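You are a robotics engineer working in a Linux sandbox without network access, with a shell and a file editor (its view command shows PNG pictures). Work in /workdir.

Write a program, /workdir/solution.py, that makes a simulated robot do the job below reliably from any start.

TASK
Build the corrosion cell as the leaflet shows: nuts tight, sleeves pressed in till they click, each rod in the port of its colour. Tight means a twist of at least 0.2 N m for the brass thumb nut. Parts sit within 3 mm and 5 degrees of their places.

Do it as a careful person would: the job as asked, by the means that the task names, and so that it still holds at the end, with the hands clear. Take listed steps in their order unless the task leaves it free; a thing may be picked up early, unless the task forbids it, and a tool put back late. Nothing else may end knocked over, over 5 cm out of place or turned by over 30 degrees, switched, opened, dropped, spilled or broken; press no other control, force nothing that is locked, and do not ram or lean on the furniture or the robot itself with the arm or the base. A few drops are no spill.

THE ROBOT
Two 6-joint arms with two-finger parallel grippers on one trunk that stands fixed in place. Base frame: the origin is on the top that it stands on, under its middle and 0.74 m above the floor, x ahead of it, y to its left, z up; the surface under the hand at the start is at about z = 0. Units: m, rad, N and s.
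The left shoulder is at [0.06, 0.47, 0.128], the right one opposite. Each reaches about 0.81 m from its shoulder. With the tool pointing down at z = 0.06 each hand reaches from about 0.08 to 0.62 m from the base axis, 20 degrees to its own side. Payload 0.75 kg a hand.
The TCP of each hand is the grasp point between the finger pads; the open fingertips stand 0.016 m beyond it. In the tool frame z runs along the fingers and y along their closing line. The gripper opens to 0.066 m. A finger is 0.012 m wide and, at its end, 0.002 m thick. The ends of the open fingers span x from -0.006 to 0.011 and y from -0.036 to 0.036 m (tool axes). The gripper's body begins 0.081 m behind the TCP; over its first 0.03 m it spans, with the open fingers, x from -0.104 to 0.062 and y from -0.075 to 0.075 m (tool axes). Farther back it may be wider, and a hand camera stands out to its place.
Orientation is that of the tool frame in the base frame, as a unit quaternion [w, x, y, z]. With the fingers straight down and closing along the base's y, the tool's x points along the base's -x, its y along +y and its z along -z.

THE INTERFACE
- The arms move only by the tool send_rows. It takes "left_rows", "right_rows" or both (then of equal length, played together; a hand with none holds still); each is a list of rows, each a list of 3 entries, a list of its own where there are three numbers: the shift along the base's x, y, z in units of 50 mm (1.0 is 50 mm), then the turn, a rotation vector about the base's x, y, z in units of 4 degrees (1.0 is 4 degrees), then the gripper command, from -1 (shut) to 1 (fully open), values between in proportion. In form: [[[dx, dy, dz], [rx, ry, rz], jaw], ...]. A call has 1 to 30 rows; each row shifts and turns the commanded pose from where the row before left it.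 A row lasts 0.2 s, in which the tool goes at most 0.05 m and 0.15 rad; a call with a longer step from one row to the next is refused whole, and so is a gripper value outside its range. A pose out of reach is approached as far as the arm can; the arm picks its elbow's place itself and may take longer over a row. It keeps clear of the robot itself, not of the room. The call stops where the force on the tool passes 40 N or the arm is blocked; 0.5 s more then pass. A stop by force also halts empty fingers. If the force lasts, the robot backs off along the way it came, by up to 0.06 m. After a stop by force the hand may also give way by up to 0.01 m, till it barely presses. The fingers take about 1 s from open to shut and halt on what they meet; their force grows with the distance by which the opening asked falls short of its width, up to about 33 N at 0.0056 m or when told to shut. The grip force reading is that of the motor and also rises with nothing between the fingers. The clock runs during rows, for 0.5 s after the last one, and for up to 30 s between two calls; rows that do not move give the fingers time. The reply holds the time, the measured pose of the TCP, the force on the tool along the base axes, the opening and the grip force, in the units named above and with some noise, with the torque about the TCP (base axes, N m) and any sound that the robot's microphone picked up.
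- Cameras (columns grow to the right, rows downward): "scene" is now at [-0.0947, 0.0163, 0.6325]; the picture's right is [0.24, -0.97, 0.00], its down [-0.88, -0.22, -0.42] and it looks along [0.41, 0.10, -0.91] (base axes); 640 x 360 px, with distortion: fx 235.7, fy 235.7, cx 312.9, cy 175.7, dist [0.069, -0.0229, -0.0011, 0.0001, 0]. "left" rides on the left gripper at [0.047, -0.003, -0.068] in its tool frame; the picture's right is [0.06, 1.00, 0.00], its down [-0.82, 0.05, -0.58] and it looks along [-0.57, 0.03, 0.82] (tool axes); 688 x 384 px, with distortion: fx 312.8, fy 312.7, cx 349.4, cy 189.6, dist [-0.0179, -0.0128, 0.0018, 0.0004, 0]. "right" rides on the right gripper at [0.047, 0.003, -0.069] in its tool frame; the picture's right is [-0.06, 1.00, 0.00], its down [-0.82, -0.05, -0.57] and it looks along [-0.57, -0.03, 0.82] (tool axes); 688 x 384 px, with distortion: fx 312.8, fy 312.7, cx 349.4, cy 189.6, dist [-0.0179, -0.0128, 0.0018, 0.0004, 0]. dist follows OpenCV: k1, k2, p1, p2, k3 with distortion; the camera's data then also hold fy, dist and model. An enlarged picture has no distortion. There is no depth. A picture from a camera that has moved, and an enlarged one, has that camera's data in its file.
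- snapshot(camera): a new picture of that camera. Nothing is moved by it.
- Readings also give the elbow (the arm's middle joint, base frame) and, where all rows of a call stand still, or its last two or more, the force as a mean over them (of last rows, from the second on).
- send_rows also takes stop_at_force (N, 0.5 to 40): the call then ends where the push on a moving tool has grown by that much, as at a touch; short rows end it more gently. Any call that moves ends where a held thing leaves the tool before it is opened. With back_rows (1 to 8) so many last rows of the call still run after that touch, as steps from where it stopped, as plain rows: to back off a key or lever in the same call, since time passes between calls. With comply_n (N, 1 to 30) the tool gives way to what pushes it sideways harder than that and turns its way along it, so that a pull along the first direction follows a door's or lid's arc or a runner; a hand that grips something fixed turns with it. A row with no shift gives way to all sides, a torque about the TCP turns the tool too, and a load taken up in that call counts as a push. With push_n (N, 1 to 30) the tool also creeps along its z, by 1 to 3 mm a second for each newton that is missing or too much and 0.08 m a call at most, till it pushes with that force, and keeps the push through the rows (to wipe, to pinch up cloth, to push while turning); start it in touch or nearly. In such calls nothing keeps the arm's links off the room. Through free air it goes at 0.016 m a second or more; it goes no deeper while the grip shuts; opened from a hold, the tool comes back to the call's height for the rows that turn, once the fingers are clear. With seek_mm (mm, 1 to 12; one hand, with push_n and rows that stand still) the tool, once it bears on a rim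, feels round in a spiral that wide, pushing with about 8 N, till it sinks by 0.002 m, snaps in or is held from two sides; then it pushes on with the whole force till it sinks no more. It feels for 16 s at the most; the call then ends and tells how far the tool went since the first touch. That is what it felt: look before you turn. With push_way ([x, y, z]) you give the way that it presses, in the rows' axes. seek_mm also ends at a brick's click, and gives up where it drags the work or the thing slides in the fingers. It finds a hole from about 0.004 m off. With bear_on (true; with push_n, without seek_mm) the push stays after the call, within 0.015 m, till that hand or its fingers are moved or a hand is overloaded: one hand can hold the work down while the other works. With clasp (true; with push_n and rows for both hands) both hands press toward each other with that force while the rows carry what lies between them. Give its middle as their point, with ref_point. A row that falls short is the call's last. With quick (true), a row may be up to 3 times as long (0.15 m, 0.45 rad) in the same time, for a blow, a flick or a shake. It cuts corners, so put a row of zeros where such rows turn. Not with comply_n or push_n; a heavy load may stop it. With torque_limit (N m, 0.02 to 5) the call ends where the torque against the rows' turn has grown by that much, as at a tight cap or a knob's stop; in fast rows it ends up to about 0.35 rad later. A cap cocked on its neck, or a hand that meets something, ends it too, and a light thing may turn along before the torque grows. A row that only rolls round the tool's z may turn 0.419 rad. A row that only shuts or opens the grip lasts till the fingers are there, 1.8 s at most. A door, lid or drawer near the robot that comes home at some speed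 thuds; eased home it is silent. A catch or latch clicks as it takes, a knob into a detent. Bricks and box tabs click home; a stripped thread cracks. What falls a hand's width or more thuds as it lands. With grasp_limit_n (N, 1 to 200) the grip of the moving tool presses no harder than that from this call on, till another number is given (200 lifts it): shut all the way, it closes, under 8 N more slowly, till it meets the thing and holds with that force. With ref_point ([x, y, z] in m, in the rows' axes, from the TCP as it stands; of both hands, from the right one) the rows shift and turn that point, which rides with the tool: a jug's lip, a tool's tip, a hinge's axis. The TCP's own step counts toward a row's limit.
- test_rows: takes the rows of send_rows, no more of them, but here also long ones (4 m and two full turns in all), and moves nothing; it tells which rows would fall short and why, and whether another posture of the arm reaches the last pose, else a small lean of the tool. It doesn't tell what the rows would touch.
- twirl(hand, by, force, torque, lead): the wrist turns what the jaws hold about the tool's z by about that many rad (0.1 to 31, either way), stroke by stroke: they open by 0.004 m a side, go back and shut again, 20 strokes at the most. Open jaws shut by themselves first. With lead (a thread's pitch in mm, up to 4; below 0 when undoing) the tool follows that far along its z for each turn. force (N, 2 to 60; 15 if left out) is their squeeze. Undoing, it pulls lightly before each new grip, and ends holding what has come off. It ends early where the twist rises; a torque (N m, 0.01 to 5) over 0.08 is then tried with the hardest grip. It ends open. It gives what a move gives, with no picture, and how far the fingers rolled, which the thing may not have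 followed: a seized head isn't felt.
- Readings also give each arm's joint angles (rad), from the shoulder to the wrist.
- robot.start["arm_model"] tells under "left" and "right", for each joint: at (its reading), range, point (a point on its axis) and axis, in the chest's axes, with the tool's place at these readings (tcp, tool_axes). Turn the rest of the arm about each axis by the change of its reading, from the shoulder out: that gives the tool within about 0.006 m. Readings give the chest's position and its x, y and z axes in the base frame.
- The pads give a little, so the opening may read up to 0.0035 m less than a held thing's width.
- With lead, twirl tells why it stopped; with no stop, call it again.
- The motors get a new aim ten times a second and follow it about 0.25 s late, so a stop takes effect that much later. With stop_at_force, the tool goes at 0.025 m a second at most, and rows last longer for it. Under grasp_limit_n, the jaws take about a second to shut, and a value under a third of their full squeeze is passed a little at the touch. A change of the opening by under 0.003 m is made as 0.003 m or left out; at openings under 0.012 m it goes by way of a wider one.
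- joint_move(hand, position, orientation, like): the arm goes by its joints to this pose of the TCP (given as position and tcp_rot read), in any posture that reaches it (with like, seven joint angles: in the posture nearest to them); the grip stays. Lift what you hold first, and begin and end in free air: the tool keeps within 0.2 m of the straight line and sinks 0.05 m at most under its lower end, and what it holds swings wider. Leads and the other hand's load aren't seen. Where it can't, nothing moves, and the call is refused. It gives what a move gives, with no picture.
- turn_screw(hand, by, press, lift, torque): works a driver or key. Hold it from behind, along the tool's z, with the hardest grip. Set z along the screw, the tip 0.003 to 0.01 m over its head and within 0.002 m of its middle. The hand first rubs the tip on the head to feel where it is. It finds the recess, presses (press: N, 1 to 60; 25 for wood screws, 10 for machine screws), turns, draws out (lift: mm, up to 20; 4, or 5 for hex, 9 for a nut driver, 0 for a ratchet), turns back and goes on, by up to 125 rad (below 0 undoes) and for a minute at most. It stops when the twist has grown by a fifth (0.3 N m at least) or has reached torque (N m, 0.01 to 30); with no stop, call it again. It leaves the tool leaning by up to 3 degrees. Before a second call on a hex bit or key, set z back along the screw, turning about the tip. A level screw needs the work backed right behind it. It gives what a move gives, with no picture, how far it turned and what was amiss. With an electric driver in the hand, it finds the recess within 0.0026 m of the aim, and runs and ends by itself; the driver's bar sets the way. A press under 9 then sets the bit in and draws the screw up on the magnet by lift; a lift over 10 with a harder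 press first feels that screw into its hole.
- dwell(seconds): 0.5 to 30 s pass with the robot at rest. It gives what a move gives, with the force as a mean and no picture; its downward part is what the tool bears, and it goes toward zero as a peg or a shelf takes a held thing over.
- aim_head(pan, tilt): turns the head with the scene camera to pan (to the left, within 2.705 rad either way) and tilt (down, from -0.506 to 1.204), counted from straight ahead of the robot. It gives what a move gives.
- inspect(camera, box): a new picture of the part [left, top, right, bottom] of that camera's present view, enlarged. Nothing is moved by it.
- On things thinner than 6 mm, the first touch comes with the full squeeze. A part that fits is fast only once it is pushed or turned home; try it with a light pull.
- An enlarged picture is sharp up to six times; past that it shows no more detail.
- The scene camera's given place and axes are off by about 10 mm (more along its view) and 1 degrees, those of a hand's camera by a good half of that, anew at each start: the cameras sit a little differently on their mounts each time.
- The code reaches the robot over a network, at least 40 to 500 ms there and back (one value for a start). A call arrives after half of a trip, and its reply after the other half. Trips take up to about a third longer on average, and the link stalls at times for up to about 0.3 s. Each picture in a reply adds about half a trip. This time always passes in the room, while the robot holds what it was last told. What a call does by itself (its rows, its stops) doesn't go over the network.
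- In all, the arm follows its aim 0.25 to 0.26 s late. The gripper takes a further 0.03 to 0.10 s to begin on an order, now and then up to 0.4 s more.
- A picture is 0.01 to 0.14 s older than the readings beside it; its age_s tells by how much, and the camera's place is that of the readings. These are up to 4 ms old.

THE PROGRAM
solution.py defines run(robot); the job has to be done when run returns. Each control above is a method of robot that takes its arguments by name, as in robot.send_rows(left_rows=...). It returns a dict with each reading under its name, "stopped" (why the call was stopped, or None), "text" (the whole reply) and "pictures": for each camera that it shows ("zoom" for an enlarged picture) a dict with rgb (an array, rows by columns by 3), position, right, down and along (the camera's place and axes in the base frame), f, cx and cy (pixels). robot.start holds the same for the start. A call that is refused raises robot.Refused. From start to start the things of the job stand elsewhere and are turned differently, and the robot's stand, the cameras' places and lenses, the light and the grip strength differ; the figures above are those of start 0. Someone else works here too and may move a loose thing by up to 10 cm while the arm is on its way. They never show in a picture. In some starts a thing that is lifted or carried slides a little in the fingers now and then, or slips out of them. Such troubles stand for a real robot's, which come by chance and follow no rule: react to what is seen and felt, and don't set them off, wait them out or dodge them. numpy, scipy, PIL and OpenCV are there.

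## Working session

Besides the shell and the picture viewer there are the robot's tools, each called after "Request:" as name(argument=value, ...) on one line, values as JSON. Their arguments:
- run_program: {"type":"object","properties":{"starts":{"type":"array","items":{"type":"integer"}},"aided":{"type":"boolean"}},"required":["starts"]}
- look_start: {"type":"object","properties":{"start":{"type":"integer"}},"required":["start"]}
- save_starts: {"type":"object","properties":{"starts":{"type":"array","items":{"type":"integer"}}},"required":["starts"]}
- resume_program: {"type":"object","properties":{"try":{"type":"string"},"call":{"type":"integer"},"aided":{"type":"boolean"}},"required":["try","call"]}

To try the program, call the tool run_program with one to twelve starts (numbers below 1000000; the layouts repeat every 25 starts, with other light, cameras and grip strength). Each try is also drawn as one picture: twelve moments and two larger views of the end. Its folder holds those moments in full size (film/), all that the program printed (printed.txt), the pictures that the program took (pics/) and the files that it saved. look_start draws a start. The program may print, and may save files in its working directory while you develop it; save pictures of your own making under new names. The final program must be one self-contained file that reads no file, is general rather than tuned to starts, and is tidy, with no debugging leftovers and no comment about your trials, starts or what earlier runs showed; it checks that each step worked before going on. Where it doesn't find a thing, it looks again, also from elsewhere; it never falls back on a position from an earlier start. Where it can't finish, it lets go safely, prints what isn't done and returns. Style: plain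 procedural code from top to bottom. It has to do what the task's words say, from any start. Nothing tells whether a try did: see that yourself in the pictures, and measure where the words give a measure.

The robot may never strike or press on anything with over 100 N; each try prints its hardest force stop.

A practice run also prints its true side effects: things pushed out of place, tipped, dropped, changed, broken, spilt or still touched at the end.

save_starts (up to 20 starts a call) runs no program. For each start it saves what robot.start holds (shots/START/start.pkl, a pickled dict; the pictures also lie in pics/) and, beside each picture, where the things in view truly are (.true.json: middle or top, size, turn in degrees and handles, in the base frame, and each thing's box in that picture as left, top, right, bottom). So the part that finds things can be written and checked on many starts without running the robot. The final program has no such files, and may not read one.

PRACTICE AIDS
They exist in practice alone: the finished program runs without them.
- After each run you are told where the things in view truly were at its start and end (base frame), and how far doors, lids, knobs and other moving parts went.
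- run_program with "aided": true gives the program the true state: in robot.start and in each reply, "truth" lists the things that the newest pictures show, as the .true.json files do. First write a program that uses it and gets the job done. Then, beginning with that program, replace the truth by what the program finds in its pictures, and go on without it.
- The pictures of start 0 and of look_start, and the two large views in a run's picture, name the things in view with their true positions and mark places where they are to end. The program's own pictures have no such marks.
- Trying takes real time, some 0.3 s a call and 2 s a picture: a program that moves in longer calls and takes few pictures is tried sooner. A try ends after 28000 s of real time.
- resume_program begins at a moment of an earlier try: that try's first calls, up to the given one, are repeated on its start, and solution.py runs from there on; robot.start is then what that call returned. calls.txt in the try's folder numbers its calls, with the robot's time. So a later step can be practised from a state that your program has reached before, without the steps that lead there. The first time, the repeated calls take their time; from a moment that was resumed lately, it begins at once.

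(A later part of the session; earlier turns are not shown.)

```bash
cd /workdir && cat src/f_find.py src/g_handle.py
```

```text
# ---------------------------------------------------------------- finding the parts

BENCH = (-0.04, 0.68, -0.62, 0.64)      # the part of the bench within the arms' reach: least and most x and y
CELL = 2 * MM                           # the pixel of a map of the bench
SURE = 0.5                              # the share of a model's edges that has to be met

# Hue and its spread in degrees, least and most saturation, least and most value.
COLOURS = {
    "bench": (139, 9, 0.14, 0.3, 0.5, 1.3), "glass": (143, 7, 0.205, 0.3, 0.55, 0.96),
    "steel": (185, 29, 0.06, 0.3, 0.4, 1.15), "white": (0, 180, 0, 0.135, 0.95, 9), "black": (0, 180, 0, 0.14, 0, 0.62),
    "brass": (44, 14, 0.4, 1, 0.25, 9), "orange": (15, 8, 0.45, 1, 0.5, 9), "red": (3, 9, 0.5, 1, 0.35, 9),
    "yellow": (50, 9, 0.6, 1, 0.5, 9), "green": (131, 14, 0.45, 1, 0.3, 9), "blue": (216, 14, 0.4, 1, 0.3, 9),
    "purple": (268, 20, 0.28, 1, 0.3, 9)}

# How a part looks from above, in mm: its colour, at which height, between which radii.
SPOTS = {"stand": ("steel", 14, 0, 77), "jar": ("glass", 42, 0, 54), "gasket": ("orange", 8, 43, 57),
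         "lid": ("white", 10, 48, 78), "nut": ("brass", 10, 5, 13), "sleeve": ("black", 14, 0, 10)}


def mosaic(tiles, camera, f=950.0):
    """One view made of enlarged pictures that were taken from the same place."""
    corners = np.array([(np.array(c) - (t["cx"], t["cy"])) / t["f"] * f for t in tiles
                        for c in ((0, 0), t["rgb"].shape[1::-1])])
    centre, size = -corners.min(0), np.ptp(corners, axis=0).astype(int)
    total = np.zeros((size[1], size[0], 4), np.float32)
    for t in tiles:
        s = f / t["f"]
        M = np.array([[s, 0, centre[0] - s * t["cx"]], [0, s, centre[1] - s * t["cy"]]])
        layers = np.dstack([t["rgb"], np.ones(t["rgb"].shape[:2])]).astype(np.float32)
        total += cv2.warpAffine(layers, M, tuple(size.tolist()))
    picture = {"rgb": total[..., :3] / np.maximum(total[..., 3:], 1e-3), "f": f, "cx": centre[0], "cy": centre[1]}
    return dict(make_view(picture, camera), hidden=(total[..., 3] < 0.5).astype(np.uint8))


def painted(view, colour):
    """Which pixels have a colour, with the light set such that the green bench looks as usual."""
    if "hsv" not in view:
        few = view["rgb"][::4, ::4].reshape(-1, 3)
        green = few[(few[:, 1] > 1.08 * few[:, 0]) & (few[:, 1] > few[:, 2]) & (few[:, 1] > 45)]
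        bench = np.median(green, axis=0) if len(green) > 200 else np.array([150.0, 185.0, 160.0])
        view["hsv"] = cv2.cvtColor((view["rgb"] / bench * (0.81, 1.0, 0.87)).astype(np.float32), cv2.COLOR_RGB2HSV)
    hue, spread, s0, s1, v0, v1 = COLOURS[colour]
    h, s, v = cv2.split(view["hsv"])
    return ((abs((h - hue + 180) % 360 - 180) <= spread) & (s >= s0) & (s <= s1) & (v >= v0) & (v <= v1)).astype(np.float32)


def bench_map(view, colour, z):
    """The colour's pixels laid out on the level plane at height z, and which cells of it are in sight."""
    x, y = np.meshgrid(np.arange(*BENCH[:2], CELL), np.arange(*BENCH[2:], CELL))
    pixels = project(view, np.dstack([x, y, np.full(x.shape, z)]))
    seen = in_sight(view, pixels).astype(np.float32)
    return sample(painted(view, colour), pixels) * seen, seen


def map_place(index, shape):
    row, column = np.unravel_index(index, shape)
    return np.array([BENCH[0] + column * CELL, BENCH[2] + row * CELL])


def mean_under(layer, kernel):
    return cv2.filter2D(layer, -1, kernel.astype(np.float32) / kernel.sum(), borderType=cv2.BORDER_CONSTANT)


def spots(view, kind, count, foot=0.0):
    """The places where a part's colour fills its shape and not the ring round it, the clearest first."""
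    colour, z, hole, radius = SPOTS[kind]
    layer, seen = bench_map(view, colour, foot + z * MM)
    ticks = np.arange(-int(1.3 * radius + 10), int(1.3 * radius + 10) + 1, CELL / MM)
    r = np.hypot(*np.meshgrid(ticks, ticks))
    body, ring = (r >= hole) & (r <= radius), (r > 1.15 * radius + 4) & (r <= ticks[-1])
    score = mean_under(layer, body) / np.maximum(mean_under(seen, body), 0.6) - mean_under(layer, ring)
    places = []
    while len(places) < count and score.max() > 0.2:
        places.append(map_place(score.argmax(), score.shape))
        row, column = np.unravel_index(score.argmax(), score.shape)
        cv2.circle(score, (int(column), int(row)), int(1.3 * radius * MM / CELL), 0, -1)
    return places


def likely_turns(view, kind, T):
    """How a keyed part may be turned: the lid by the colours of its ports, the stand by its studs."""
    turns = np.arange(120) * 3 * DEG
    poses = [T @ upright(0, 0, 0, turn) for turn in turns]
    if kind == "lid":
        ring = np.array([polar(11, a) + (0,) for a in np.arange(8) * math.pi / 4])
        scores = sum(sample(painted(view, colour), project(view, [apply(P, (port + ring) * MM) for P in poses])).sum(1)
                     for colour, port in PORTS[1:])
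        return [turns[np.convolve(np.tile(scores, 3), np.hanning(7), "same")[120:240].argmax()]]
    studs = dict(MODELS[kind], rims=MODELS[kind]["rims"][2:])
    scores = np.array([edge_scores(view, studs, P, np.zeros((1, 3)), 1.5)[0] for P in poses])
    best = turns[scores.argmax()]
    return [best + a * DEG for a in (0, 110, 125, -110, -125)]


def fit_part(view, kind, guess, lean, others=()):
    """Fits a standing part near a spot, however it is turned. Returns pose, share and covariance."""
    model, keyed = MODELS[kind], kind in ("stand", "lid")
    doubt = [0.004, 0.004, 0.4 * lean, lean, lean, 0.05 if keyed else 0]
    plain = dict(model, rims=model["rims"][:2], flanks=[]) if keyed else model
    fit = search_model(view, plain, guess, 0.006 + 0.25 * model["radius"], doubt, others)[0]
    if not keyed:
        return fit
    fits = [fit_model([view], model, fit[0] @ upright(0, 0, 0, turn), doubt, 0.004, others)
            for turn in likely_turns(view, kind, fit[0])]
    return max(fits, key=lambda fit: fit[1])


def find_parts(view, kind, count, lean, things=(), foot=0.0):
    """Fits of the parts of one kind that stand in a view, the surest first."""
    found = []
    for place in spots(view, kind, count + 3, foot):
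        guess = upright(*place, foot)
        fit = fit_part(view, kind, guess, lean, screens(things, {"pose": guess}))
        note('  spot',kind,place*1e3,fmt(fit[0]),'%.2f'%fit[1])
        if fit[1] > SURE and all(apart(fit[0], other[0]) > 1.5 * MODELS[kind]["radius"] for other in found):
            found.append(fit)
        if sum(fit[1] > 0.8 for fit in found) >= count:
            break
    return sorted(found, key=lambda fit: -fit[1])[:count]


def on_bench(view, kind, T, foot=0.0):
    """The upright pose on the bench that looks the same from this camera."""
    middle = MODELS[kind]["middle"]
    return upright(*on_plane(view, project(view, apply(T, (0, 0, middle))), foot + middle)[0, :2], foot, yaw_of(T))


def turned_kernel(yaw, test, reach):
    ticks = np.arange(-int(reach / CELL), int(reach / CELL) + 1) * CELL
    x, y = np.meshgrid(ticks, ticks)
    return test(x * math.cos(yaw) + y * math.sin(yaw), y * math.cos(yaw) - x * math.sin(yaw))


def best_placing(score_of, yaws):
    scores = [(score.max(), map_place(score.argmax(), score.shape), yaw) for yaw in yaws for score in [score_of(yaw)]]
    best, place, yaw = max(scores, key=lambda entry: entry[0])
    return upright(*place, 0, yaw), best


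def find_leaflet(view):
    """The middle of the leaflet's lower edge; its x points behind the leaflet."""
    paper = bench_map(view, "white", 0.0)[0]
    bench = bench_map(view, "bench", 0.0)[0]

    def score_of(yaw):
        sheet = turned_kernel(yaw, lambda x, y: (x > 0) & (x < 0.03) & (abs(y) < 0.215), 0.26)
        border = turned_kernel(yaw, lambda x, y: (abs(x) < 0.03) & (abs(y) < 0.255), 0.26) & ~sheet
        return mean_under(paper - bench, sheet) - mean_under(paper, border)

    T, score = best_placing(score_of, np.arange(-15, 16) * 2 * DEG)
    note('  leaflet',fmt(T),score)
    return T if score > 0.15 else None


def find_rods(view, wanted):
    """The rack's pose and the rods' colours and poses in it, from the row that their caps make."""
    colours = sorted(set(wanted))
    disc = turned_kernel(0, lambda x, y: np.hypot(x, y) < 0.009, 0.01)
    caps = [mean_under(bench_map(view, c, GRIPS[rod_kind(c)]["height"] + 0.005)[0], disc) for c in colours]
    some = np.max(caps, axis=0)
    slots = lambda x, y: np.min([np.hypot(x, y - slot) for slot in RACK_SLOTS], axis=0) < 0.004
    rack, _ = best_placing(lambda yaw: mean_under(some, turned_kernel(yaw, slots, 0.12)), np.arange(-45, 45) * 2 * DEG)
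    places = apply(rack, [(0, slot, 0.006) for slot in RACK_SLOTS])
    cells = ((places[:, :2] - (BENCH[0], BENCH[2])) / CELL)[None]
    match = np.array([sample(cv2.dilate(caps[colours.index(c)], disc.astype(np.uint8)), cells)[0] for c in wanted])
    pairs = zip(*linear_sum_assignment(-match))
    note('  rack',fmt(rack),match.max(1))
    return rack, [(wanted[i], pose(places[j])) for i, j in pairs if match[i, j] > 0.3]


def hiding(view, things):
    """The view with these things blanked out."""
    hidden = np.zeros(view["size"][::-1], np.uint8) if view["hidden"] is None else view["hidden"].copy()
    for thing in things:
        T, kind = thing["pose"], thing["kind"]
        if kind == "leaflet":
            shapes = [apply(T, [(x, y, z) for x, z in ((0, 0), (0.17, 0.27)) for y in (-0.22, 0.22)])]
        elif kind == "rack":
            shapes = [apply(T, lattice(-0.021, 0.021, -0.14, 0.14, 0, 0.043, 1))]
        else:
            shapes = [apply(T, [np.add((x, y), polar(r + MM, a)).tolist() + [z] for a in np.arange(16) * math.pi / 8
                                for z in (z0, z1)]) for x, y, z0, z1, r, _ in MODELS[kind]["tubes"]]
        for points in shapes:
            pixels = project(view, points)
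            pixels = np.clip(pixels[pixels[:, 0] > -1e4], -4000, 6000)
            if len(pixels) > 2:
                cv2.fillConvexPoly(hidden, cv2.convexHull(pixels.astype(np.int32)), 1)
    return dict(view, hidden=hidden)


# ---------------------------------------------------------------- choosing grips

def grasp_pose(kind, T, heading, pitch, way):
    """The hand's pose on a part at T; for a ring, way tells which side of it is pinched."""
    grip, R = GRIPS[kind], tool_axes(heading, pitch)
    pinch = apply(T, (0, 0, grip["height"])) + way * grip["aside"] * R[:, 1]
    return pose(pinch - R @ (0 if kind == "nut" else 2 * MM, 0, TIP[2] - grip["depth"]), R)


def pose_cost(arm, T, others, balls, around):
    """How awkward or tight it is to have the hand at T and at the other poses; None if it cannot be."""
    postures = [joints_for(arm, P) for P in [T] + others]
    if any(q is None or abs(q - postures[0]).max() > 1.2 for q in postures):
        return None
    gap = min(clearance(arm["side"], q, P, balls, around) for q, P in zip(postures, [T] + others))
    return None if gap < 1.5 * MM else max(map(strain, postures)) + 0.008 / min(gap, 0.03)


def backed_off(T, distance):
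    return shifted(T, -distance * T[:3, 2])


def pick_cost(arm, part, T, around):
    kind = part["kind"]
    return pose_cost(arm, T, [backed_off(T, HOVER), raised(T, LIFT[kind])], hand_points(GRIPS[kind]["opening"]), around)


def place_cost(arm, kind, T, rise, around):
    return pose_cost(arm, T, [raised(T, rise)], hand_points(GRIPS[kind]["width"] + LOOSE), around)


def plan_grasp(arms, part, seat, rise, pitches):
    """The best arm, heading, pitch and way to take a part such that it can then be put on its seat."""
    kind, best = part["kind"], None
    headings = np.arange(24) * 15 * DEG
    for arm in arms:
        around = obstacles(arm["things"], [part])
        for pitch in pitches:
            for way in (1, -1) if GRIPS[kind]["aside"] else (1,):
                base = (1.5 if pitch >= 0 else 2.2) * abs(pitch)
                if best is not None and base + 0.5 >= best[0]:
                    continue
                picks = [pick_cost(arm, part, grasp_pose(kind, part["pose"], h, pitch, way), around) for h in headings]
                turn = yaw_of(seat) - yaw_of(part["pose"])
                places = [place_cost(arm, kind, grasp_pose(kind, seat, h + turn, pitch, way), rise, around)
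                          for h in headings]
                if kind != "lid":
                    places = [min((c for c in places if c is not None), default=None)] * len(headings)
                for heading, a, b in zip(headings, picks, places):
                    if a is not None and b is not None and (best is None or base + a + b < best[0]):
                        best = (base + a + b, arm, (heading, pitch, way))
    return best


def place_pose(arm, seat, rise):
    """The seat, turned about its axis as suits the arm best unless the part is keyed."""
    kind, around = arm["load"]["kind"], obstacles(arm["things"], [arm["load"]])
    seats = [seat @ upright(0, 0, 0, turn) for turn in np.arange(1 if kind == "lid" else 36) * 10 * DEG]
    costs = [(place_cost(arm, kind, S @ inverse(arm["grip"]), rise, around), i) for i, S in enumerate(seats)]
    costs = [c for c in costs if c[0] is not None]
    if not costs:
        raise Trouble("the %s cannot be put in its place as it is held" % kind)
    return seats[min(costs)[1]]


# ---------------------------------------------------------------- taking hold

HOVER = 0.045
LOOSE = 0.009
LIFT = {"jar": 0.04, "gasket": 0.04, "lid": 0.04, "nut": 0.04, "sleeve": 0.04, "rod": 0.055, "long rod": 0.055}


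def measure(arm, part, radius, view=None):
    """Finds a standing part within a radius of where it is thought to be."""
    kind, things = part["kind"], arm["things"]
    view = view or look(arm, extent(kind, part["pose"], radius))
    lean = 0.02 if "rod" in kind else UPRIGHT
    keyed = kind in ("stand", "lid")
    others = screens(things, part) + ([([(0, 0, 0, 0.036, 0.02)], part["pose"])] if "rod" in kind else [])
    doubt = [0.003, 0.003, 0.0015, lean, lean, 0.05 if keyed else 0]
    T, share, _ = search_model(view, MODELS[kind], part["pose"], radius, doubt, others)[0]
    note('measure',kind,dbg(view,kind,(kind,T),others=others),fmt(T),'%.2f'%share,'was',fmt(part['pose'])); keep(view,kind,T=T)
    if share < 0.45:
        return False
    part["pose"] = T if "rod" in kind else upright(*T[:3, 3], yaw_of(T))
    return True


def see_load(arm, view=None):
    """Measures how the held part sits in the fingers. Returns whether it is there."""
    kind = arm["load"]["kind"]
    view = view or look(arm, extent(kind, hand_at(arm) @ arm["grip"], 0.006))
    hand, model = hand_at(arm), MODELS[kind]
    pinch = hand @ pose((0, 0, 0.008))
    part = inverse(pinch) @ hand @ arm["grip"]

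    def edges_of(T, view):
        points, tangents, _ = outline(model, T @ part, view)
        return apply(part, points), tangents @ part[:3, :3].T

    doubt = [0.002, 0.001, 0.002, 0.02, 0.05, 0.03 if kind in ("lid", "jar", "gasket") else 0]
    fits = [fit_edges([view], edges_of, nudged(pinch, np.array(x)), doubt, 0.003, model["faint"])
            for x in [(0,) * 6, (0, 0, 0.003, 0, 0, 0), (0, 0, 0, 0, 0.04, 0), (0, 0, 0, 0, -0.04, 0)]]
    T, share, _ = max(fits, key=lambda fit: fit[1])
    note('load',kind,dbg(view,'load_'+kind,(kind,T@part)),'%.2f'%share,difference(pinch,T)*[1e3,1e3,1e3,57.3,57.3,57.3],fmt(T@part)); keep(view,'load_'+kind,T=T@part,hand=hand)
    if share < 0.4:
        return False
    arm["grip"] = inverse(hand) @ T @ part
    return True


def pick(arm, part, how):
    kind, grip = part["kind"], GRIPS[part["kind"]]
    arm["opening"] = grip["opening"]
    travel(arm, backed_off(grasp_pose(kind, part["pose"], *how), HOVER))
    if not measure(arm, part, 0.012):
        raise Trouble("the %s is not where it was" % kind)
    T = grasp_pose(kind, part["pose"], *how)
    glide(arm, backed_off(T, 0.025))
    glide(arm, T, 0.008)
    note('at grasp',fmt(inverse(T)@hand_at(arm)))
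    settle(arm, T, 1.2 * MM, 1.2 * MM)
    measure(arm, part, 0.003)
    note('settled',fmt(inverse(T)@hand_at(arm)))
    set_opening(arm, 0.0)
    note('closed',arm['width'],arm['reply'][arm['side']+'_grip_force'],fmt(inverse(T)@hand_at(arm)))
    if not grip["width"] - 0.0045 < arm["width"] < grip["width"] + 0.003:
        raise Trouble("the %s was missed" % kind)
    arm["load"], arm["grip"] = part, inverse(hand_at(arm)) @ part["pose"]
    glide(arm, raised(hand_at(arm), LIFT[kind]), 0.01)
    learn_sag(arm, 1.0)
    if not see_load(arm):
        raise Trouble("the %s is not in the hand" % kind)


# ---------------------------------------------------------------- putting in place

def reach_of(arm, point):
    return length((point - SHOULDER[arm["side"]])[:2])


def dipped(arm, q, depth):
    """The posture q lowered at the shoulder alone, which moves things at its own height straight down."""
    return q + SHOULDER_JOINT * depth / reach_of(arm, (hand_at(arm, q) @ arm["grip"])[:3, 3])


def come_down(arm, goal):
    """Shakes the joints to the middle of their friction just above a posture, and lowers the shoulder onto it."""
    band, above = friction(goal) + 0.0015, dipped(arm, goal, -0.004)
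    play_freely(arm, [above + band * (a, -abs(a) - 0.5, a, a, a, a) for a in DITHER[2:]]
                + [goal + SHOULDER_JOINT * band] * 2 + [goal])


def miss_at(arm, entry):
    """By how much the held part's foot would miss the entry if lowered at the shoulder, and its height over it."""
    height = (hand_at(arm) @ arm["grip"])[2, 3] - entry[2, 3]
    return (hand_at(arm, dipped(arm, arm["q"], height)) @ arm["grip"] - entry)[:2, 3], height


def line_up(arm, entry, height):
    """Brings the held part to rest a little above the entry, such that the shoulder can lower it in."""
    for attempt in range(8):
        come_down(arm, dipped(arm, need_joints(arm, entry @ inverse(arm["grip"])), -height))
        view = look(arm, extent(arm["load"]["kind"], entry, 0.012))
        if attempt == 0:
            see_load(arm, view)
        miss, above = miss_at(arm, entry)
        note('line_up',miss*1e3,'%.1f'%(above*1e3),(arm['q']-arm['aim'])*1e3)
        if length(miss) < (0.45 + 0.08 * attempt) * MM and above > 0.5 * MM:
            return
        learn_sag(arm, 0.8 if attempt == 0 else 0.4)


def dip(arm, depth, step=0.003):
    """Lowers the held part at the shoulder alone."""
    start, lead = arm["aim"].copy(), SHOULDER_JOINT * friction(arm["aim"])
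    start[1] = arm["q"][1]
    n = math.ceil(depth / step)
    return play(arm, [dipped(arm, start, depth * t) + lead for t in np.arange(n + 1) / n])


def sink(arm, T, step=0.005, **options):
    """Lowers the hand straight to T. Returns how far above it the hand stays."""
    play(arm, against_friction(arm["aim"], straight_path(arm, hand_at(arm, arm["aim"]), T, step)), **options)
    note('sink',(hand_at(arm)[:3,3]-T[:3,3])*1e3,arm['force'],arm['width'])
    return hand_at(arm)[2, 3] - T[2, 3]


def let_go(arm, rise=0.05):
    kind = arm["load"]["kind"]
    glide(arm, hand_at(arm))
    set_opening(arm, GRIPS[kind]["width"] + LOOSE)
    arm["load"] = None
    glide(arm, raised(hand_at(arm), rise), 0.01)
```

```bash
cd /workdir && cat my/z_hooks.py my/x_common.py my/x17.py my/t13.py my/t12.py my/sv.py my/dev.py build.sh
```

```text
# ---- development hooks (not part of the final program)
import os as _os, pickle as _pk, time as _time, functools as _ft, traceback as _tb
np.set_printoptions(precision=2,suppress=True,linewidth=200)
_LOG=open('log.txt','w'); _os.makedirs('dbg',exist_ok=True)
_S={'calls':0,'clock':0,'n':0,'t0':_time.time(),'truth':None}
def note(*a): print('[%d|%.0f]'%(_S['calls'],_S['clock']),*a,file=_LOG,flush=True)
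def fmt(T): return '(%.1f %.1f %.1f | tilt %.1f %.1f yaw %.1f)'%(*(T[:3,3]*1000),T[0,2]/DEG,T[1,2]/DEG,yaw_of(T)/DEG)
class Wrap:
    def __init__(s,rb): s.rb=rb; s.start=rb.start; s.Refused=rb.Refused
    def __getattr__(s,name):
        def call(**k):
            r=getattr(s.rb,name)(**k); _S['calls']+=1; _S['clock']=r.get('clock',_S['clock'])
            if r.get('truth'): _S['truth']=r['truth']
            opts={a:b for a,b in k.items() if not a.endswith('_rows') and a not in('position','orientation','like')}
            extra=[l for l in r['text'].split('\n') if not l.startswith(('clock','left_','right_','chest','head pan','left joints allow','right joints allow','taken')) and 'times; it has' not in l]
            if name not in('snapshot','inspect') and (opts or r['stopped'] or extra):
                h=k.get('hand') or ('left' if 'left_rows' in k else 'right')
                note('   >',name,opts,'F',r.get(h+'_ft_force'),'w',r.get(h+'_gripper_width'),'|',' / '.join(extra)[:420])
            return r
        return call
def _draw(view,P):
    im=np.ascontiguousarray((255*(np.clip(view['rgb'][:,:,::-1],0,255)/255)**0.8).astype(np.uint8))
    for k,pts in enumerate(P):
        for u in project(view,pts):
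            if abs(u).max()<3000: cv2.circle(im,tuple(int(v) for v in u*8),7,[(255,0,255),(0,255,255),(255,255,0)][k%3],-1,cv2.LINE_AA,3)
    return im
def dbg(view,name,*items,others=()):
    _S['n']+=1
    cv2.imwrite('dbg/%03d_%s.jpg'%(_S['n'],name.replace(' ','_')),_draw(view,[apply(T,outline(MODELS[k],T,view,others,7)[0]) for k,T in items]))
    return _S['n']
_make_view=make_view
def make_view(picture,camera):
    v=_make_view(picture,camera); v['raw']=picture; return v
def keep(view,name,**extra):
    d={k:v for k,v in view.items() if k not in('rgb','raw','hidden')}; d['pic']={k:v for k,v in view['raw'].items() if k!='rgb'}
    d['jpg']=cv2.imencode('.png',view['raw']['rgb'])[1]; d['hidden']=None if view['hidden'] is None else cv2.imencode('.png',view['hidden'])[1]; d.update(extra)
    _pk.dump(d,open('dbg/%03d_%s.pkl'%(_S['n'],name.replace(' ','_')),'wb'))
def save_state(name,arms,**more):
    _pk.dump(dict(arms={s:{k:v for k,v in a.items() if k not in('robot',)} for s,a in arms.items()},calls=_S['calls'],**more),open('state_%s.pkl'%name,'wb')); note('STATE',name,'call',_S['calls'])
def load_state(path,robot):
    d=_pk.load(open(path,'rb')); _S['calls']=d['calls']
    st=_pk.load(open('/workdir/shots/0/start.pkl','rb'))
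    robot.start=dict(robot.start,pictures=st['pictures'])
    for a in d['arms'].values():
        a['robot']=robot
        if 'bias' not in a: a['bias']=np.zeros(6); a['command']=command_for(a,a['aim']); a['sure']=False
    return d
KN={'stand':'stand','jar':'jar','gasket':'gasket','lid':'lid','nut':'nut','sleeve':'sleeve'}
def things_from_truth(tr):
    out=[]
    for t in tr:
        w=t['name'].split(); k=KN.get(w[-1]) or ('long rod' if w[0]=='green' else 'rod')
        out.append(dict(kind=k,colour=w[0],pose=upright(*t['centre'][:2],t['foot_top_z'][0],(t['yaw']+90)*DEG)))
    rods=[t['pose'] for t in out if 'rod' in t['kind']]
    out.append(dict(kind='rack',pose=upright(*np.mean([T[:2,3] for T in rods],0),0,yaw_of(rods[0]))))
    return out
def first(things,kind,i=0): return [t for t in things if t['kind']==kind][i]
def calib(arm,part,count=5,fingers=True):
    kind=part['kind']; model=MODELS[kind]
    for i,(hd,pitch) in enumerate([(0,0),(1.7,0.1),(0,0.4),(-1.7,-0.15),(-2.6,-0.3)][:count]):
        travel(arm,viewpoint(arm,part['pose'][:3,3]+(0,0,model['middle']*0.6),0.24 if kind=='lid' else 0.29,hd,pitch,0.03))
        if i==0 and fingers: note("fingers",calibrate_fingers(arm),fmt(CAMERA_MOUNT[arm['side']]@inverse(arm['fingers'])))
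        v=look(arm,extent(kind,part['pose'],0.025 if i==0 else 0.01))
        gs=[shifted(part['pose'],(a,b,0)) for a in (-.012,0,.012) for b in (-.012,0,.012)] if i<5 else [part["pose"]]
        T,share,cov=max((fit_model([v],model,g,[.01,.01,.008,.05,.05,.08],0.008) for g in gs),key=lambda f:f[1])
        T,share,cov=fit_model([v],model,T,[.01,.01,.008,.05,.05,.08],0.002)
        n=dbg(v,'cal_'+kind,(kind,T)); keep(v,'cal_'+kind,T=T)
        part['pose']=add_sighting(arm,v,T,cov,kind)
        note('cal',n,fmt(T),'%.2f'%share,'->',fmt(part['pose']),'off',arm['offsets']*1e3,'tool',fmt(arm['mount']@inverse(arm['fingers'])))
def anchor(L,stand_pose_right,stand_pose_left):
    L['base']=stand_pose_right@inverse(stand_pose_left)@L['base']
def start_up(robot):
    things=things_from_truth(robot.start['truth']); things.append(dict(kind='leaflet',pose=upright(0.44,0,0)))
    arms={s:new_arm(robot,s,things) for s in SHOULDER}; L,R=arms['left'],arms['right']
    park(L); park(R); robot.aim_head(pan=0,tilt=1.0)
    stand=first(things,'stand'); calib(R,stand); park(R); SR=stand['pose']
    calib(L,first(things,'lid'),4); calib(L,stand,2,False); anchor(L,SR,stand['pose']); stand['pose']=SR
    first(things,'lid')['pose']=calibrate_arm(L)['lid']
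    save_state('cal',arms); return arms
def scene(robot,p,w=110):
    pic=robot.start['pictures']['scene']; v=make_view(pic,given_pose(pic))
    if 'scene' not in _S: _S['scene']=robot.snapshot(camera='scene')['pictures']['scene']
    v=make_view(_S['scene'],given_pose(_S['scene'])); r=robot.inspect(camera='scene',box=zoom_box(v,[p],w)); _S['n']+=1
    cv2.imwrite('dbg/%03d_scene.jpg'%_S['n'],r['pictures']['zoom']['rgb'][:,:,::-1])
    note('scene',_S['n'],[(t['name'].split()[-1],t['centre'],t['foot_top_z'],t.get('yaw')) for t in r.get('truth',[]) if length(np.subtract(t['centre'][:2],p[:2]))<0.08])
def run(robot):
    robot=Wrap(robot); arms={s:new_arm(robot,s,[]) for s in SHOULDER}
    t0=robot.start.get('truth')
    for a in arms.values():
        if hand_at(a)[2,3]<0.3: play_freely(a,[a['aim']-SHOULDER_JOINT*0.1*k for k in (1,2,3)])
        park(a)
    robot.aim_head(pan=0,tilt=1.0); r=robot.snapshot(camera='scene'); P=[r['pictures']['scene']]; tr=[t0,r['truth']]
    whole=make_view(P[0],given_pose(P[0]))
    for x0,x1 in ((-0.03,0.2),(0.2,0.44),(0.44,0.68)):
        for y0,y1 in ((-0.6,-0.2),(-0.2,0.2),(0.2,0.62)):
            box=zoom_box(whole,[(x,y,0) for x in (x0,x1) for y in (y0,y1)],107); note(box)
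            r=robot.inspect(camera='scene',box=box); P.append(r['pictures']['zoom']); tr.append(r['truth'])
    for p in P: p['rgb']=cv2.imencode('.png',p['rgb'])[1]
    _pk.dump((P,tr),open('survey.pkl','wb'))
exec(open('/workdir/my/sv.py').read())
import time
V='-v' in sys.argv
def note(*a):
    if V: print(*a)
ims=[]
for s in [int(a) for a in sys.argv[1:] if a.isdigit()] or SV:
    P,T=load_survey(s); v=mosaic(P[1:],given_pose(P[0])); t0=time.time(); painted(v,'white')
    things=[dict(kind='leaflet',pose=find_leaflet(v))]; out=[]
    for k in ('lid','stand','gasket'):
        f=find_parts(hiding(v,things),k,1,0.02); things.append(dict(kind=k,pose=on_bench(v,k,f[0][0]))); out.append('%s %.2f'%(k,f[0][1]))
        t=[t for t in T if t['name'].endswith(k)][0]
        if k!='gasket': out.append('dyaw %.1f'%(wrap(yaw_of(f[0][0])-(t['yaw']+90)*DEG)/DEG))
    rack,rods=find_rods(hiding(v,things),[c for c,_ in PORTS]); things.append(dict(kind='rack',pose=rack)); things+=[dict(kind=rod_kind(c),colour=c,pose=T_) for c,T_ in rods]
    out.append(''.join(c[0] for c,T_ in sorted(rods,key=lambda r:-r[1][1,3])))
    for k,n in (('jar',1),('nut',3),('sleeve',6)):
        f=find_parts(hiding(v,[t for t in things if t['kind'] not in('jar','nut')]),k,n,0.02); things+=[dict(kind=k,pose=on_bench(v,k,x[0])) for x in f]; out.append('%s %s'%(k,' '.join('%.2f'%x[1] for x in f)))
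    print(s,'%.1fs'%(time.time()-t0),fmt(things[0]['pose'])[:14],*out)
    w=hiding(v,things[:1]+[t for t in things if t['kind']=='rack']); im=draw(v,[(MODELS[t['kind']],t['pose']) for t in things if t['kind'] in MODELS]); im[w['hidden']>0]//=2
    ims.append(im[:760,330:1800])
sheet(ims,2,size=(800,414))
exec(open('/workdir/my/sv.py').read())
out={}
for s in SV:
    P,T=load_survey(s); v=mosaic(P[1:],given_pose(P[0])); h,sa,va=balanced(v)
    # align camera with truth
    st=[t for t in T if 'stand' in t['name']][0]; li=[t for t in T if 'lid' in t['name']][0]
    Ts=upright(*st['centre'][:2],0,(st['yaw']+90)*DEG); Tl=upright(*li['centre'][:2],0,(li['yaw']+90)*DEG)
    def edges(W,view):
        E=[(X,outline(MODELS[k],W@X,view)) for k,X in (('stand',Ts),('lid',Tl))]
        return np.vstack([apply(X,e[0]) for X,e in E]),np.vstack([e[1]@X[:3,:3].T for X,e in E])
    W,share,_=max((fit_edges([v],edges,pose((a,b,0)),[.015,.015,.015,.02,.02,.02],0.01) for a in(-.015,0,.015) for b in (-.015,0,.015)),key=lambda f:f[1])
    v['camera']=inverse(W)@v['camera']; print(s,fmt(W),'%.2f'%share,v['size'])
    pickle.dump(v['camera'],open('runs/027_start%d/cam.pkl'%s,'wb'))
    def add(k,pts):
        u=project(v,np.array(pts)); out.setdefault(k,[]).append(np.stack([sample(c,u[None])[0] for c in (h,sa,va)],1))
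    ring=lambda c,r,z:[(c[0]+r*math.cos(a),c[1]+r*math.sin(a),z) for a in np.arange(12)*.5236]
    for t in T:
        n=t['name'].split(); c=t['centre']; k=n[-1]
        if k=='stand': add(k,ring(c,.058,.0154)+ring(c,.03,.009))
        elif k=='lid':
            add(k,ring(c,.055,.01))
            for col,p in PORTS[1:]: add('port '+col,ring(apply(Tl,np.array(p)*MM),.0115,.01))
        elif k=='gasket': add(k,ring(c,.05,.011))
        elif k=='jar': add(k,ring(c,.049,.04)); add('jarside',ring(c,.11,.0))
        elif k=='nut': add(k,ring(c,.009,.015)+ring(c,.006,.006))
        elif k=='sleeve': add(k,ring(c,.007,.022)+ring(c,.003,.012))
        else: add('cap '+n[0],ring(c,.003,.107+.018*(n[0]=='green'))); add('rack',[(c[0]-.012,c[1],.042),(c[0]-.02,c[1],.02)])
    add('leaflet',[(.72,y,.03) for y in np.linspace(-.1,.1,20)])
for k,a in out.items():
    a=np.vstack(a); a[:,0]=np.where(a[:,0]>330,a[:,0]-360,a[:,0]); q=np.percentile(a,[5,20,50,80,95],axis=0).T
    print('%-12s'%k,'h',q[0].round(),'s',q[1],'v',q[2])
exec(open('/workdir/my/dev.py').read())
SV=[0,2,3,4,5,7,9,11,14,16]
def load_survey(s):
    P,tr=pickle.load(open('/workdir/runs/027_start%d/survey.pkl'%s,'rb'))
    for p in P: p['rgb']=cv2.imdecode(p['rgb'],cv2.IMREAD_COLOR)
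    T={}
    for t in tr:
        for x in t: T[(x['name'],round(x['centre'][0],2),round(x['centre'][1],2))]=x
    return P,list(T.values())
import sys,pickle,glob,os
for f in sorted(glob.glob('/workdir/src/[a-y]_*.py')): exec(compile(open(f).read(),f,'exec'))
np.set_printoptions(precision=2,suppress=True,linewidth=200)
def draw(view,items,sc=1,gamma=1.0):
    im=(255*(np.clip(view['rgb'][:,:,::-1],0,255)/255)**gamma).astype(np.uint8); im=cv2.resize(im,None,fx=sc,fy=sc,interpolation=cv2.INTER_CUBIC)
    for k,it in enumerate(items):
        P=apply(it[1],outline(it[0],it[1],view,it[2] if len(it)>2 else (),spacing=6)[0]) if isinstance(it,tuple) else it
        for u in project(view,P):
            if abs(u).max()<3000: cv2.circle(im,tuple(int(v) for v in ((u+0.5)*sc-0.5)*8),6,[(255,0,255),(0,255,255),(255,255,0)][k%3],-1,cv2.LINE_AA,3)
    return im
def sheet(I,cols,name='/workdir/my/a.png',size=None):
    size=size or I[0].shape[1::-1]; I=[cv2.resize(i,size,interpolation=cv2.INTER_AREA) for i in I]
    while len(I)%cols: I.append(np.zeros_like(I[0]))
    cv2.imwrite(name,np.vstack([np.hstack(I[i:i+cols]) for i in range(0,len(I),cols)]))

def fmt(T): return '(%.1f %.1f %.1f | tilt %.2f %.2f yaw %.2f)'%(*(T[:3,3]*1000),T[0,2]/DEG,T[1,2]/DEG,yaw_of(T)/DEG)
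def load_view(f,camera=None):
    d=pickle.load(open(f,'rb')); pic=dict(d['pic'],rgb=cv2.imdecode(d['jpg'],cv2.IMREAD_COLOR))
    v=make_view(pic,d['camera'] if camera is None else camera); v.update({k:x for k,x in d.items() if k not in('jpg','hidden','camera','pic')}); v['raw']=pic
    v['hidden']=None if d['hidden'] is None else cv2.imdecode(d['hidden'],0)
    return v
#!/bin/bash
# build.sh [dev main file]  -> solution.py
cd /workdir
if [ -n "$1" ]; then cat src/[a-y]_*.py my/z_hooks.py "$@" > solution.py; else cat src/[a-z]_*.py > solution.py; fi
python3 -m py_compile solution.py && echo built $(wc -l < solution.py)
```

```bash
cd /workdir && for f in x3 x6 x12 x13 x14 x15 x16; do echo "#### $f"; cat my/$f.py; done
```

```text
#### x3
exec(open('/workdir/my/x_common.py').read())
def simple(robot,arms,part,seat,rise,entry):
    c,arm,how=plan_grasp(arms,part,seat,rise,np.array([0,10,20,30,40])*DEG); note('plan',part['kind'],c,arm['side'],np.array(how)*57.3)
    pick(arm,part,how)
    S=place_pose(arm,seat,rise); travel(arm,raised(S,rise)@inverse(arm['grip'])); see_load(arm)
    if rise>entry+0.02: glide(arm,raised(S,entry+0.004)@inverse(arm['grip']))
    line_up(arm,raised(S,entry),0.6*MM); see_load(arm); scene(robot,S[:3,3]+(0,0,0.02))
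    T=S@inverse(arm['grip'])
    for h in (entry-0.008,0,-0.004,-0.008): sink(arm,raised(T,h))
    see_load(arm); let_go(arm); note('put',fmt(inverse(S)@part['pose'])); scene(robot,S[:3,3]+(0,0,0.02))
    return arm
def run(robot):
    robot=Wrap(robot); arms=start_up(robot); L,R=arms['left'],arms['right']; things=L['things']; stand=first(things,'stand')
    jar=first(things,'jar'); simple(robot,[L],jar,raised(stand['pose'],0.012),0.125,0.008)
    travel(L,viewpoint(L,jar['pose'][:3,3]+(0,0,0.06),0.2)); measure(L,jar,0.005)
    save_state('jar',arms)
    g=first(things,'gasket'); simple(robot,[L],g,raised(jar['pose'],0.075),0.05,0.012)
    travel(L,viewpoint(L,jar['pose'][:3,3]+(0,0,0.08),0.2)); measure(L,g,0.005)
    travel(L,viewpoint(L,jar['pose'][:3,3]+(0,0,0.08),0.2,0,0.9)); measure(L,g,0.005)
    save_state('gasket',arms)
#### x6
exec(open('/workdir/my/x_common.py').read())
def run(robot):
    robot=Wrap(robot); d=load_state('/workdir/runs/011_start13/state_gasket.pkl',robot); arms=d['arms']; L,R=arms['left'],arms['right']; things=L['things']
    stand=first(things,'stand'); lid=first(things,'lid'); first(things,'gasket')['pose']=raised(stand['pose'],0.083); first(things,'jar')['pose']=raised(stand['pose'],0.009)
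    S=raised(stand['pose'],0.094); rise=0.05
    c,arm,how=plan_grasp([L],lid,S,rise,np.array([0,10,20,30,40])*DEG); note('plan',c,np.array(how)*57.3)
    pick(L,lid,how); travel(L,raised(S,rise)@inverse(L['grip'])); see_load(L)
    line_up(L,raised(S,0.031),0.6*MM); see_load(L); scene(robot,S[:3,3]+(0,0,0.02)); T=S@inverse(L['grip'])
    save_state('lidover',arms)
    for h in (0.019,0.010,0,-0.005):
        if sink(L,raised(T,h))>0.004: break
    scene(robot,S[:3,3]+(0,0,0.02)); see_load(L)
    if hand_at(L)[2,3]-T[2,3]>0.004:
        play(L,[L['aim']],push_n=10,seek_mm=5,push_way=[0,0,-1]); note(fmt(inverse(T)@hand_at(L))); scene(robot,S[:3,3]+(0,0,0.02))
    if hand_at(L)[2,3]-T[2,3]>0.004: return
    let_go(L); park(L); lid['pose']=S
    travel(R,viewpoint(R,S[:3,3]+(0,0,0.01),0.22)); measure(R,lid,0.005)
    travel(R,viewpoint(R,S[:3,3]+(0,0,0.01),0.22,0,0.9)); measure(R,lid,0.005); scene(robot,S[:3,3]+(0,0,0.02))
    save_state('lid',arms)
#### x12
exec(open('/workdir/my/x_common.py').read())
def run(robot):
    robot=Wrap(robot); d=load_state('/workdir/runs/014_start13/state_lid.pkl',robot); arms=d['arms']; L,R=arms['left'],arms['right']; things=L['things']
    stand=first(things,'stand'); lid=first(things,'lid'); nut=first(things,'nut',2)
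    S=lid['pose']@upright(STUDS[2][0]*MM,STUDS[2][1]*MM,0.010); rise=0.045
    c,arm,how=plan_grasp([R],nut,S,rise,[0]); note('plan',c,np.array(how)*57.3)
    pick(R,nut,how); S=place_pose(R,S,rise); travel(R,raised(S,rise)@inverse(R['grip'])); see_load(R)
    entry=raised(S,0.016); S0=upright(*S[:3,3])
    def st(w=''): note('at',w,fmt(inverse(S0)@hand_at(R)@R['grip']),'lag',(R['q']-R['aim'])*1e3,R['force'],R['reply']['right_ft_torque'],R['width'])
    line_up(R,entry,0.005); st()
    dip(R,miss_at(R,entry)[1]+0.012); st(); see_load(R); st()
    save_state('nuton',arms,S=S)
    loose=0.036; z=(hand_at(R)@R['grip'])[2,3]
    for k in range(10):
        T=hand_at(R)
        if k==0: glide(R,T)
        set_opening(R,loose); st('open')
        q=R['aim'].copy(); q[5]=-2.36
        if k: q=dipped(R,q,0.001)
        play(R,[q]); st('back')
        set_opening(R,0,grasp_limit_n=14); st('shut')
        q=R['aim'].copy(); q[5]=2.36
        why=play(R,[q],torque_limit=0.1); st('turned')
        if why: break
    save_state('nutdown',arms,S=S); scene(robot,S[:3,3]+(0,0,0.02),70)
#### x13
exec(open('/workdir/my/x_common.py').read())
def tr(robot):
    t=robot.snapshot(camera='scene')['truth']
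    return [(x['name'].split()[-1],x['centre'][:2],x['foot_top_z'],x.get('yaw')) for x in t if x['name'].split()[-1] in('stand','lid') or ('nut' in x['name'] and x['centre'][2]>0.1)]
def run(robot):
    robot=Wrap(robot); d=load_state('/workdir/runs/021_start13/state_nuton.pkl',robot); arms=d['arms']; L,R=arms['left'],arms['right']; things=L['things']
    S=d['S']; S0=upright(*S[:3,3]); R['grip']=inverse(hand_at(R))@raised(S,0.0075)
    def st(w=''): note('at',w,fmt(inverse(S0)@hand_at(R)@R['grip']),'lag %.1f'%((R['q']-R['aim'])[5]*1e3),R['force'],R['reply']['right_ft_torque'][2],R['width'])
    loose=0.036
    for k in range(8):
        if k==0: glide(R,hand_at(R))
        else: R['aim']=dipped(R,R['aim'],0.0012)
        set_opening(R,loose); roll(R,-2.36); set_opening(R,0,grasp_limit_n=14)
        why=roll(R,2.36,torque_limit=0.2); st('turned')
    set_opening(R,loose); roll(R,-2.36); save_state('nutdown',arms,S=S); note(tr(robot))
    set_opening(R,0,grasp_limit_n=200); note(R['reply']['right_grip_force'])
    for k in range(22):
        roll(R,R['aim'][5]+0.25,0.1); st('%.2f'%R['q'][5]); note('      ',tr(robot))
        if R['reply']['right_ft_torque'][2]>0.36 or R['width']<0.025: break
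    save_state('nuttight',arms,S=S)
#### x14
exec(open('/workdir/my/x_common.py').read())
def tr(robot):
    t=robot.snapshot(camera='scene')['truth']
    return [(x['name'].split()[-1],x['centre'][:2],x['foot_top_z']) for x in t if x['name'].split()[-1] in('stand','lid') or x['centre'][2]>0.1]
def run(robot):
    robot=Wrap(robot); d=load_state('/workdir/runs/014_start13/state_lid.pkl',robot); arms=d['arms']; L,R=arms['left'],arms['right']; things=L['things']
    stand=first(things,'stand'); lid=first(things,'lid'); sl=first(things,'sleeve',2); note(fmt(sl['pose']))
    S=lid['pose']@pose(np.array(PORTS[3][1])*MM-(0,0,SPIGOT)); rise=0.05
    c,arm,how=plan_grasp([R],sl,S,rise,[0]); note('plan',c,np.array(how)*57.3)
    pick(R,sl,how); S=place_pose(R,S,rise); travel(R,raised(S,rise)@inverse(R['grip'])); see_load(R)
    entry=raised(S,SPIGOT); S0=upright(*S[:3,3])
    def st(w=''): note('at',w,fmt(inverse(S0)@hand_at(R)@R['grip']),'lag',(R['q']-R['aim'])*1e3,R['force'],R['width'])
    line_up(R,entry,0.005); st()
    dip(R,miss_at(R,entry)[1]+0.007); st(); note(tr(robot))
    save_state('sleeveon',arms,S=S)
    T=S@inverse(R['grip'])
    for h in (0,4,8,12,16,20,25,30):
        sink(R,raised(T,-h*MM)); st(h); note(tr(robot))
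        if 'click' in R['sounds']: break
    print(R['reply']['text'])
    let_go(R); scene(robot,S[:3,3]+(0,0,0.02),70); save_state('sleevein',arms,S=S)
#### x15
exec(open('/workdir/my/x_common.py').read())
def run(robot):
    robot=Wrap(robot); d=load_state('/workdir/runs/024_start13/state_sleevein.pkl',robot); arms=d['arms']; L,R=arms['left'],arms['right']; things=L['things']
    stand=first(things,'stand'); lid=first(things,'lid'); sl=first(things,'sleeve',2); sl['pose']=d['S']
    rod=[t for t in things if t.get('colour')=='blue'][0]
    S=raised(upright(*d['S'][:3,3]),0.023-0.089); rise=0.089+0.005
    c,arm,how=plan_grasp([R],rod,S,rise,[15*DEG]); note('plan',c,np.array(how)*57.3)
    pick(R,rod,how); S=place_pose(R,S,rise); travel(R,raised(S,rise+0.01)@inverse(R['grip'])); see_load(R)
    entry=raised(S,0.089); S0=upright(*S[:3,3])
    def st(w=''): note('at',w,fmt(inverse(S0)@hand_at(R)@R['grip']),'lag',(R['q']-R['aim'])*1e3,R['force'],R['width'])
    line_up(R,entry,0.005); st()
    scene(robot,entry[:3,3]+(0,0,0.03),110)
    travel(L,viewpoint(L,entry[:3,3]+(0,0,0.03),0.24,0,0.6)); T=hand_at(R)@R['grip']
    v=look(L,np.vstack([extent('rod',T),extent('lid',lid['pose'])])); dbg(v,'help',('rod',T),('lid',lid['pose'])); keep(v,'help',T=T,lid=lid['pose'])
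    v=look(L,extent('sleeve',entry,0.01)); dbg(v,'help',('rod',T),('sleeve',sl['pose'])); keep(v,'help',T=T,lid=lid['pose'])
    save_state('rodover',arms,S=S)
#### x16
exec(open('/workdir/my/x_common.py').read())
def tr(robot):
    t=robot.snapshot(camera='scene')['truth']
    return [(x['name'].split()[-1],x['centre'][:2],x['foot_top_z']) for x in t if x['name'].split()[-1] in('stand','electrode')]
def run(robot):
    robot=Wrap(robot); d=load_state('/workdir/runs/025_start13/state_rodover.pkl',robot); arms=d['arms']; L,R=arms['left'],arms['right']; things=L['things']
    S=d['S']; entry=raised(S,0.089); S0=upright(*S[:3,3]); lid=first(things,'lid'); rod=R['load']
    def st(w=''):
        note('at',w,fmt(inverse(S0)@hand_at(R)@R['grip']),'lag',(R['q']-R['aim'])*1e3,R['force'],R['width'],tr(robot))
        T=hand_at(R)@R['grip']; v=look(L,np.vstack([extent('rod',T),extent('sleeve',entry)])); dbg(v,'help',('rod',T))
    dip(R,miss_at(R,entry)[1]+0.012); st(); see_load(R)
    T=S@inverse(R['grip'])
    for h in (60,40,20,5,0,-5,-10):
        sink(R,raised(T,h*MM)); st(h)
    let_go(R); scene(robot,S[:3,3]+(0,0,0.1),110); note(tr(robot)); save_state('rodin',arms,S=S)
    # a look at the other rods' tips
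    for c in ('green','red','yellow','purple'):
        rod=[t for t in things if t.get('colour')==c][0]
        c,arm,how=plan_grasp([R],rod,rod['pose'],0.05,[0]); pick(R,rod,how)
        T=hand_at(R)@R['grip']; v=look(R,extent('sleeve',T,0.005)); dbg(v,'tip',(rod['kind'],T)); scene(robot,T[:3,3]+(0,0,0.02),107)
        line_up(R,raised(rod['pose'],0.036),0.005); dip(R,0.015); sink(R,rod['pose']@inverse(R['grip'])); let_go(R)
```

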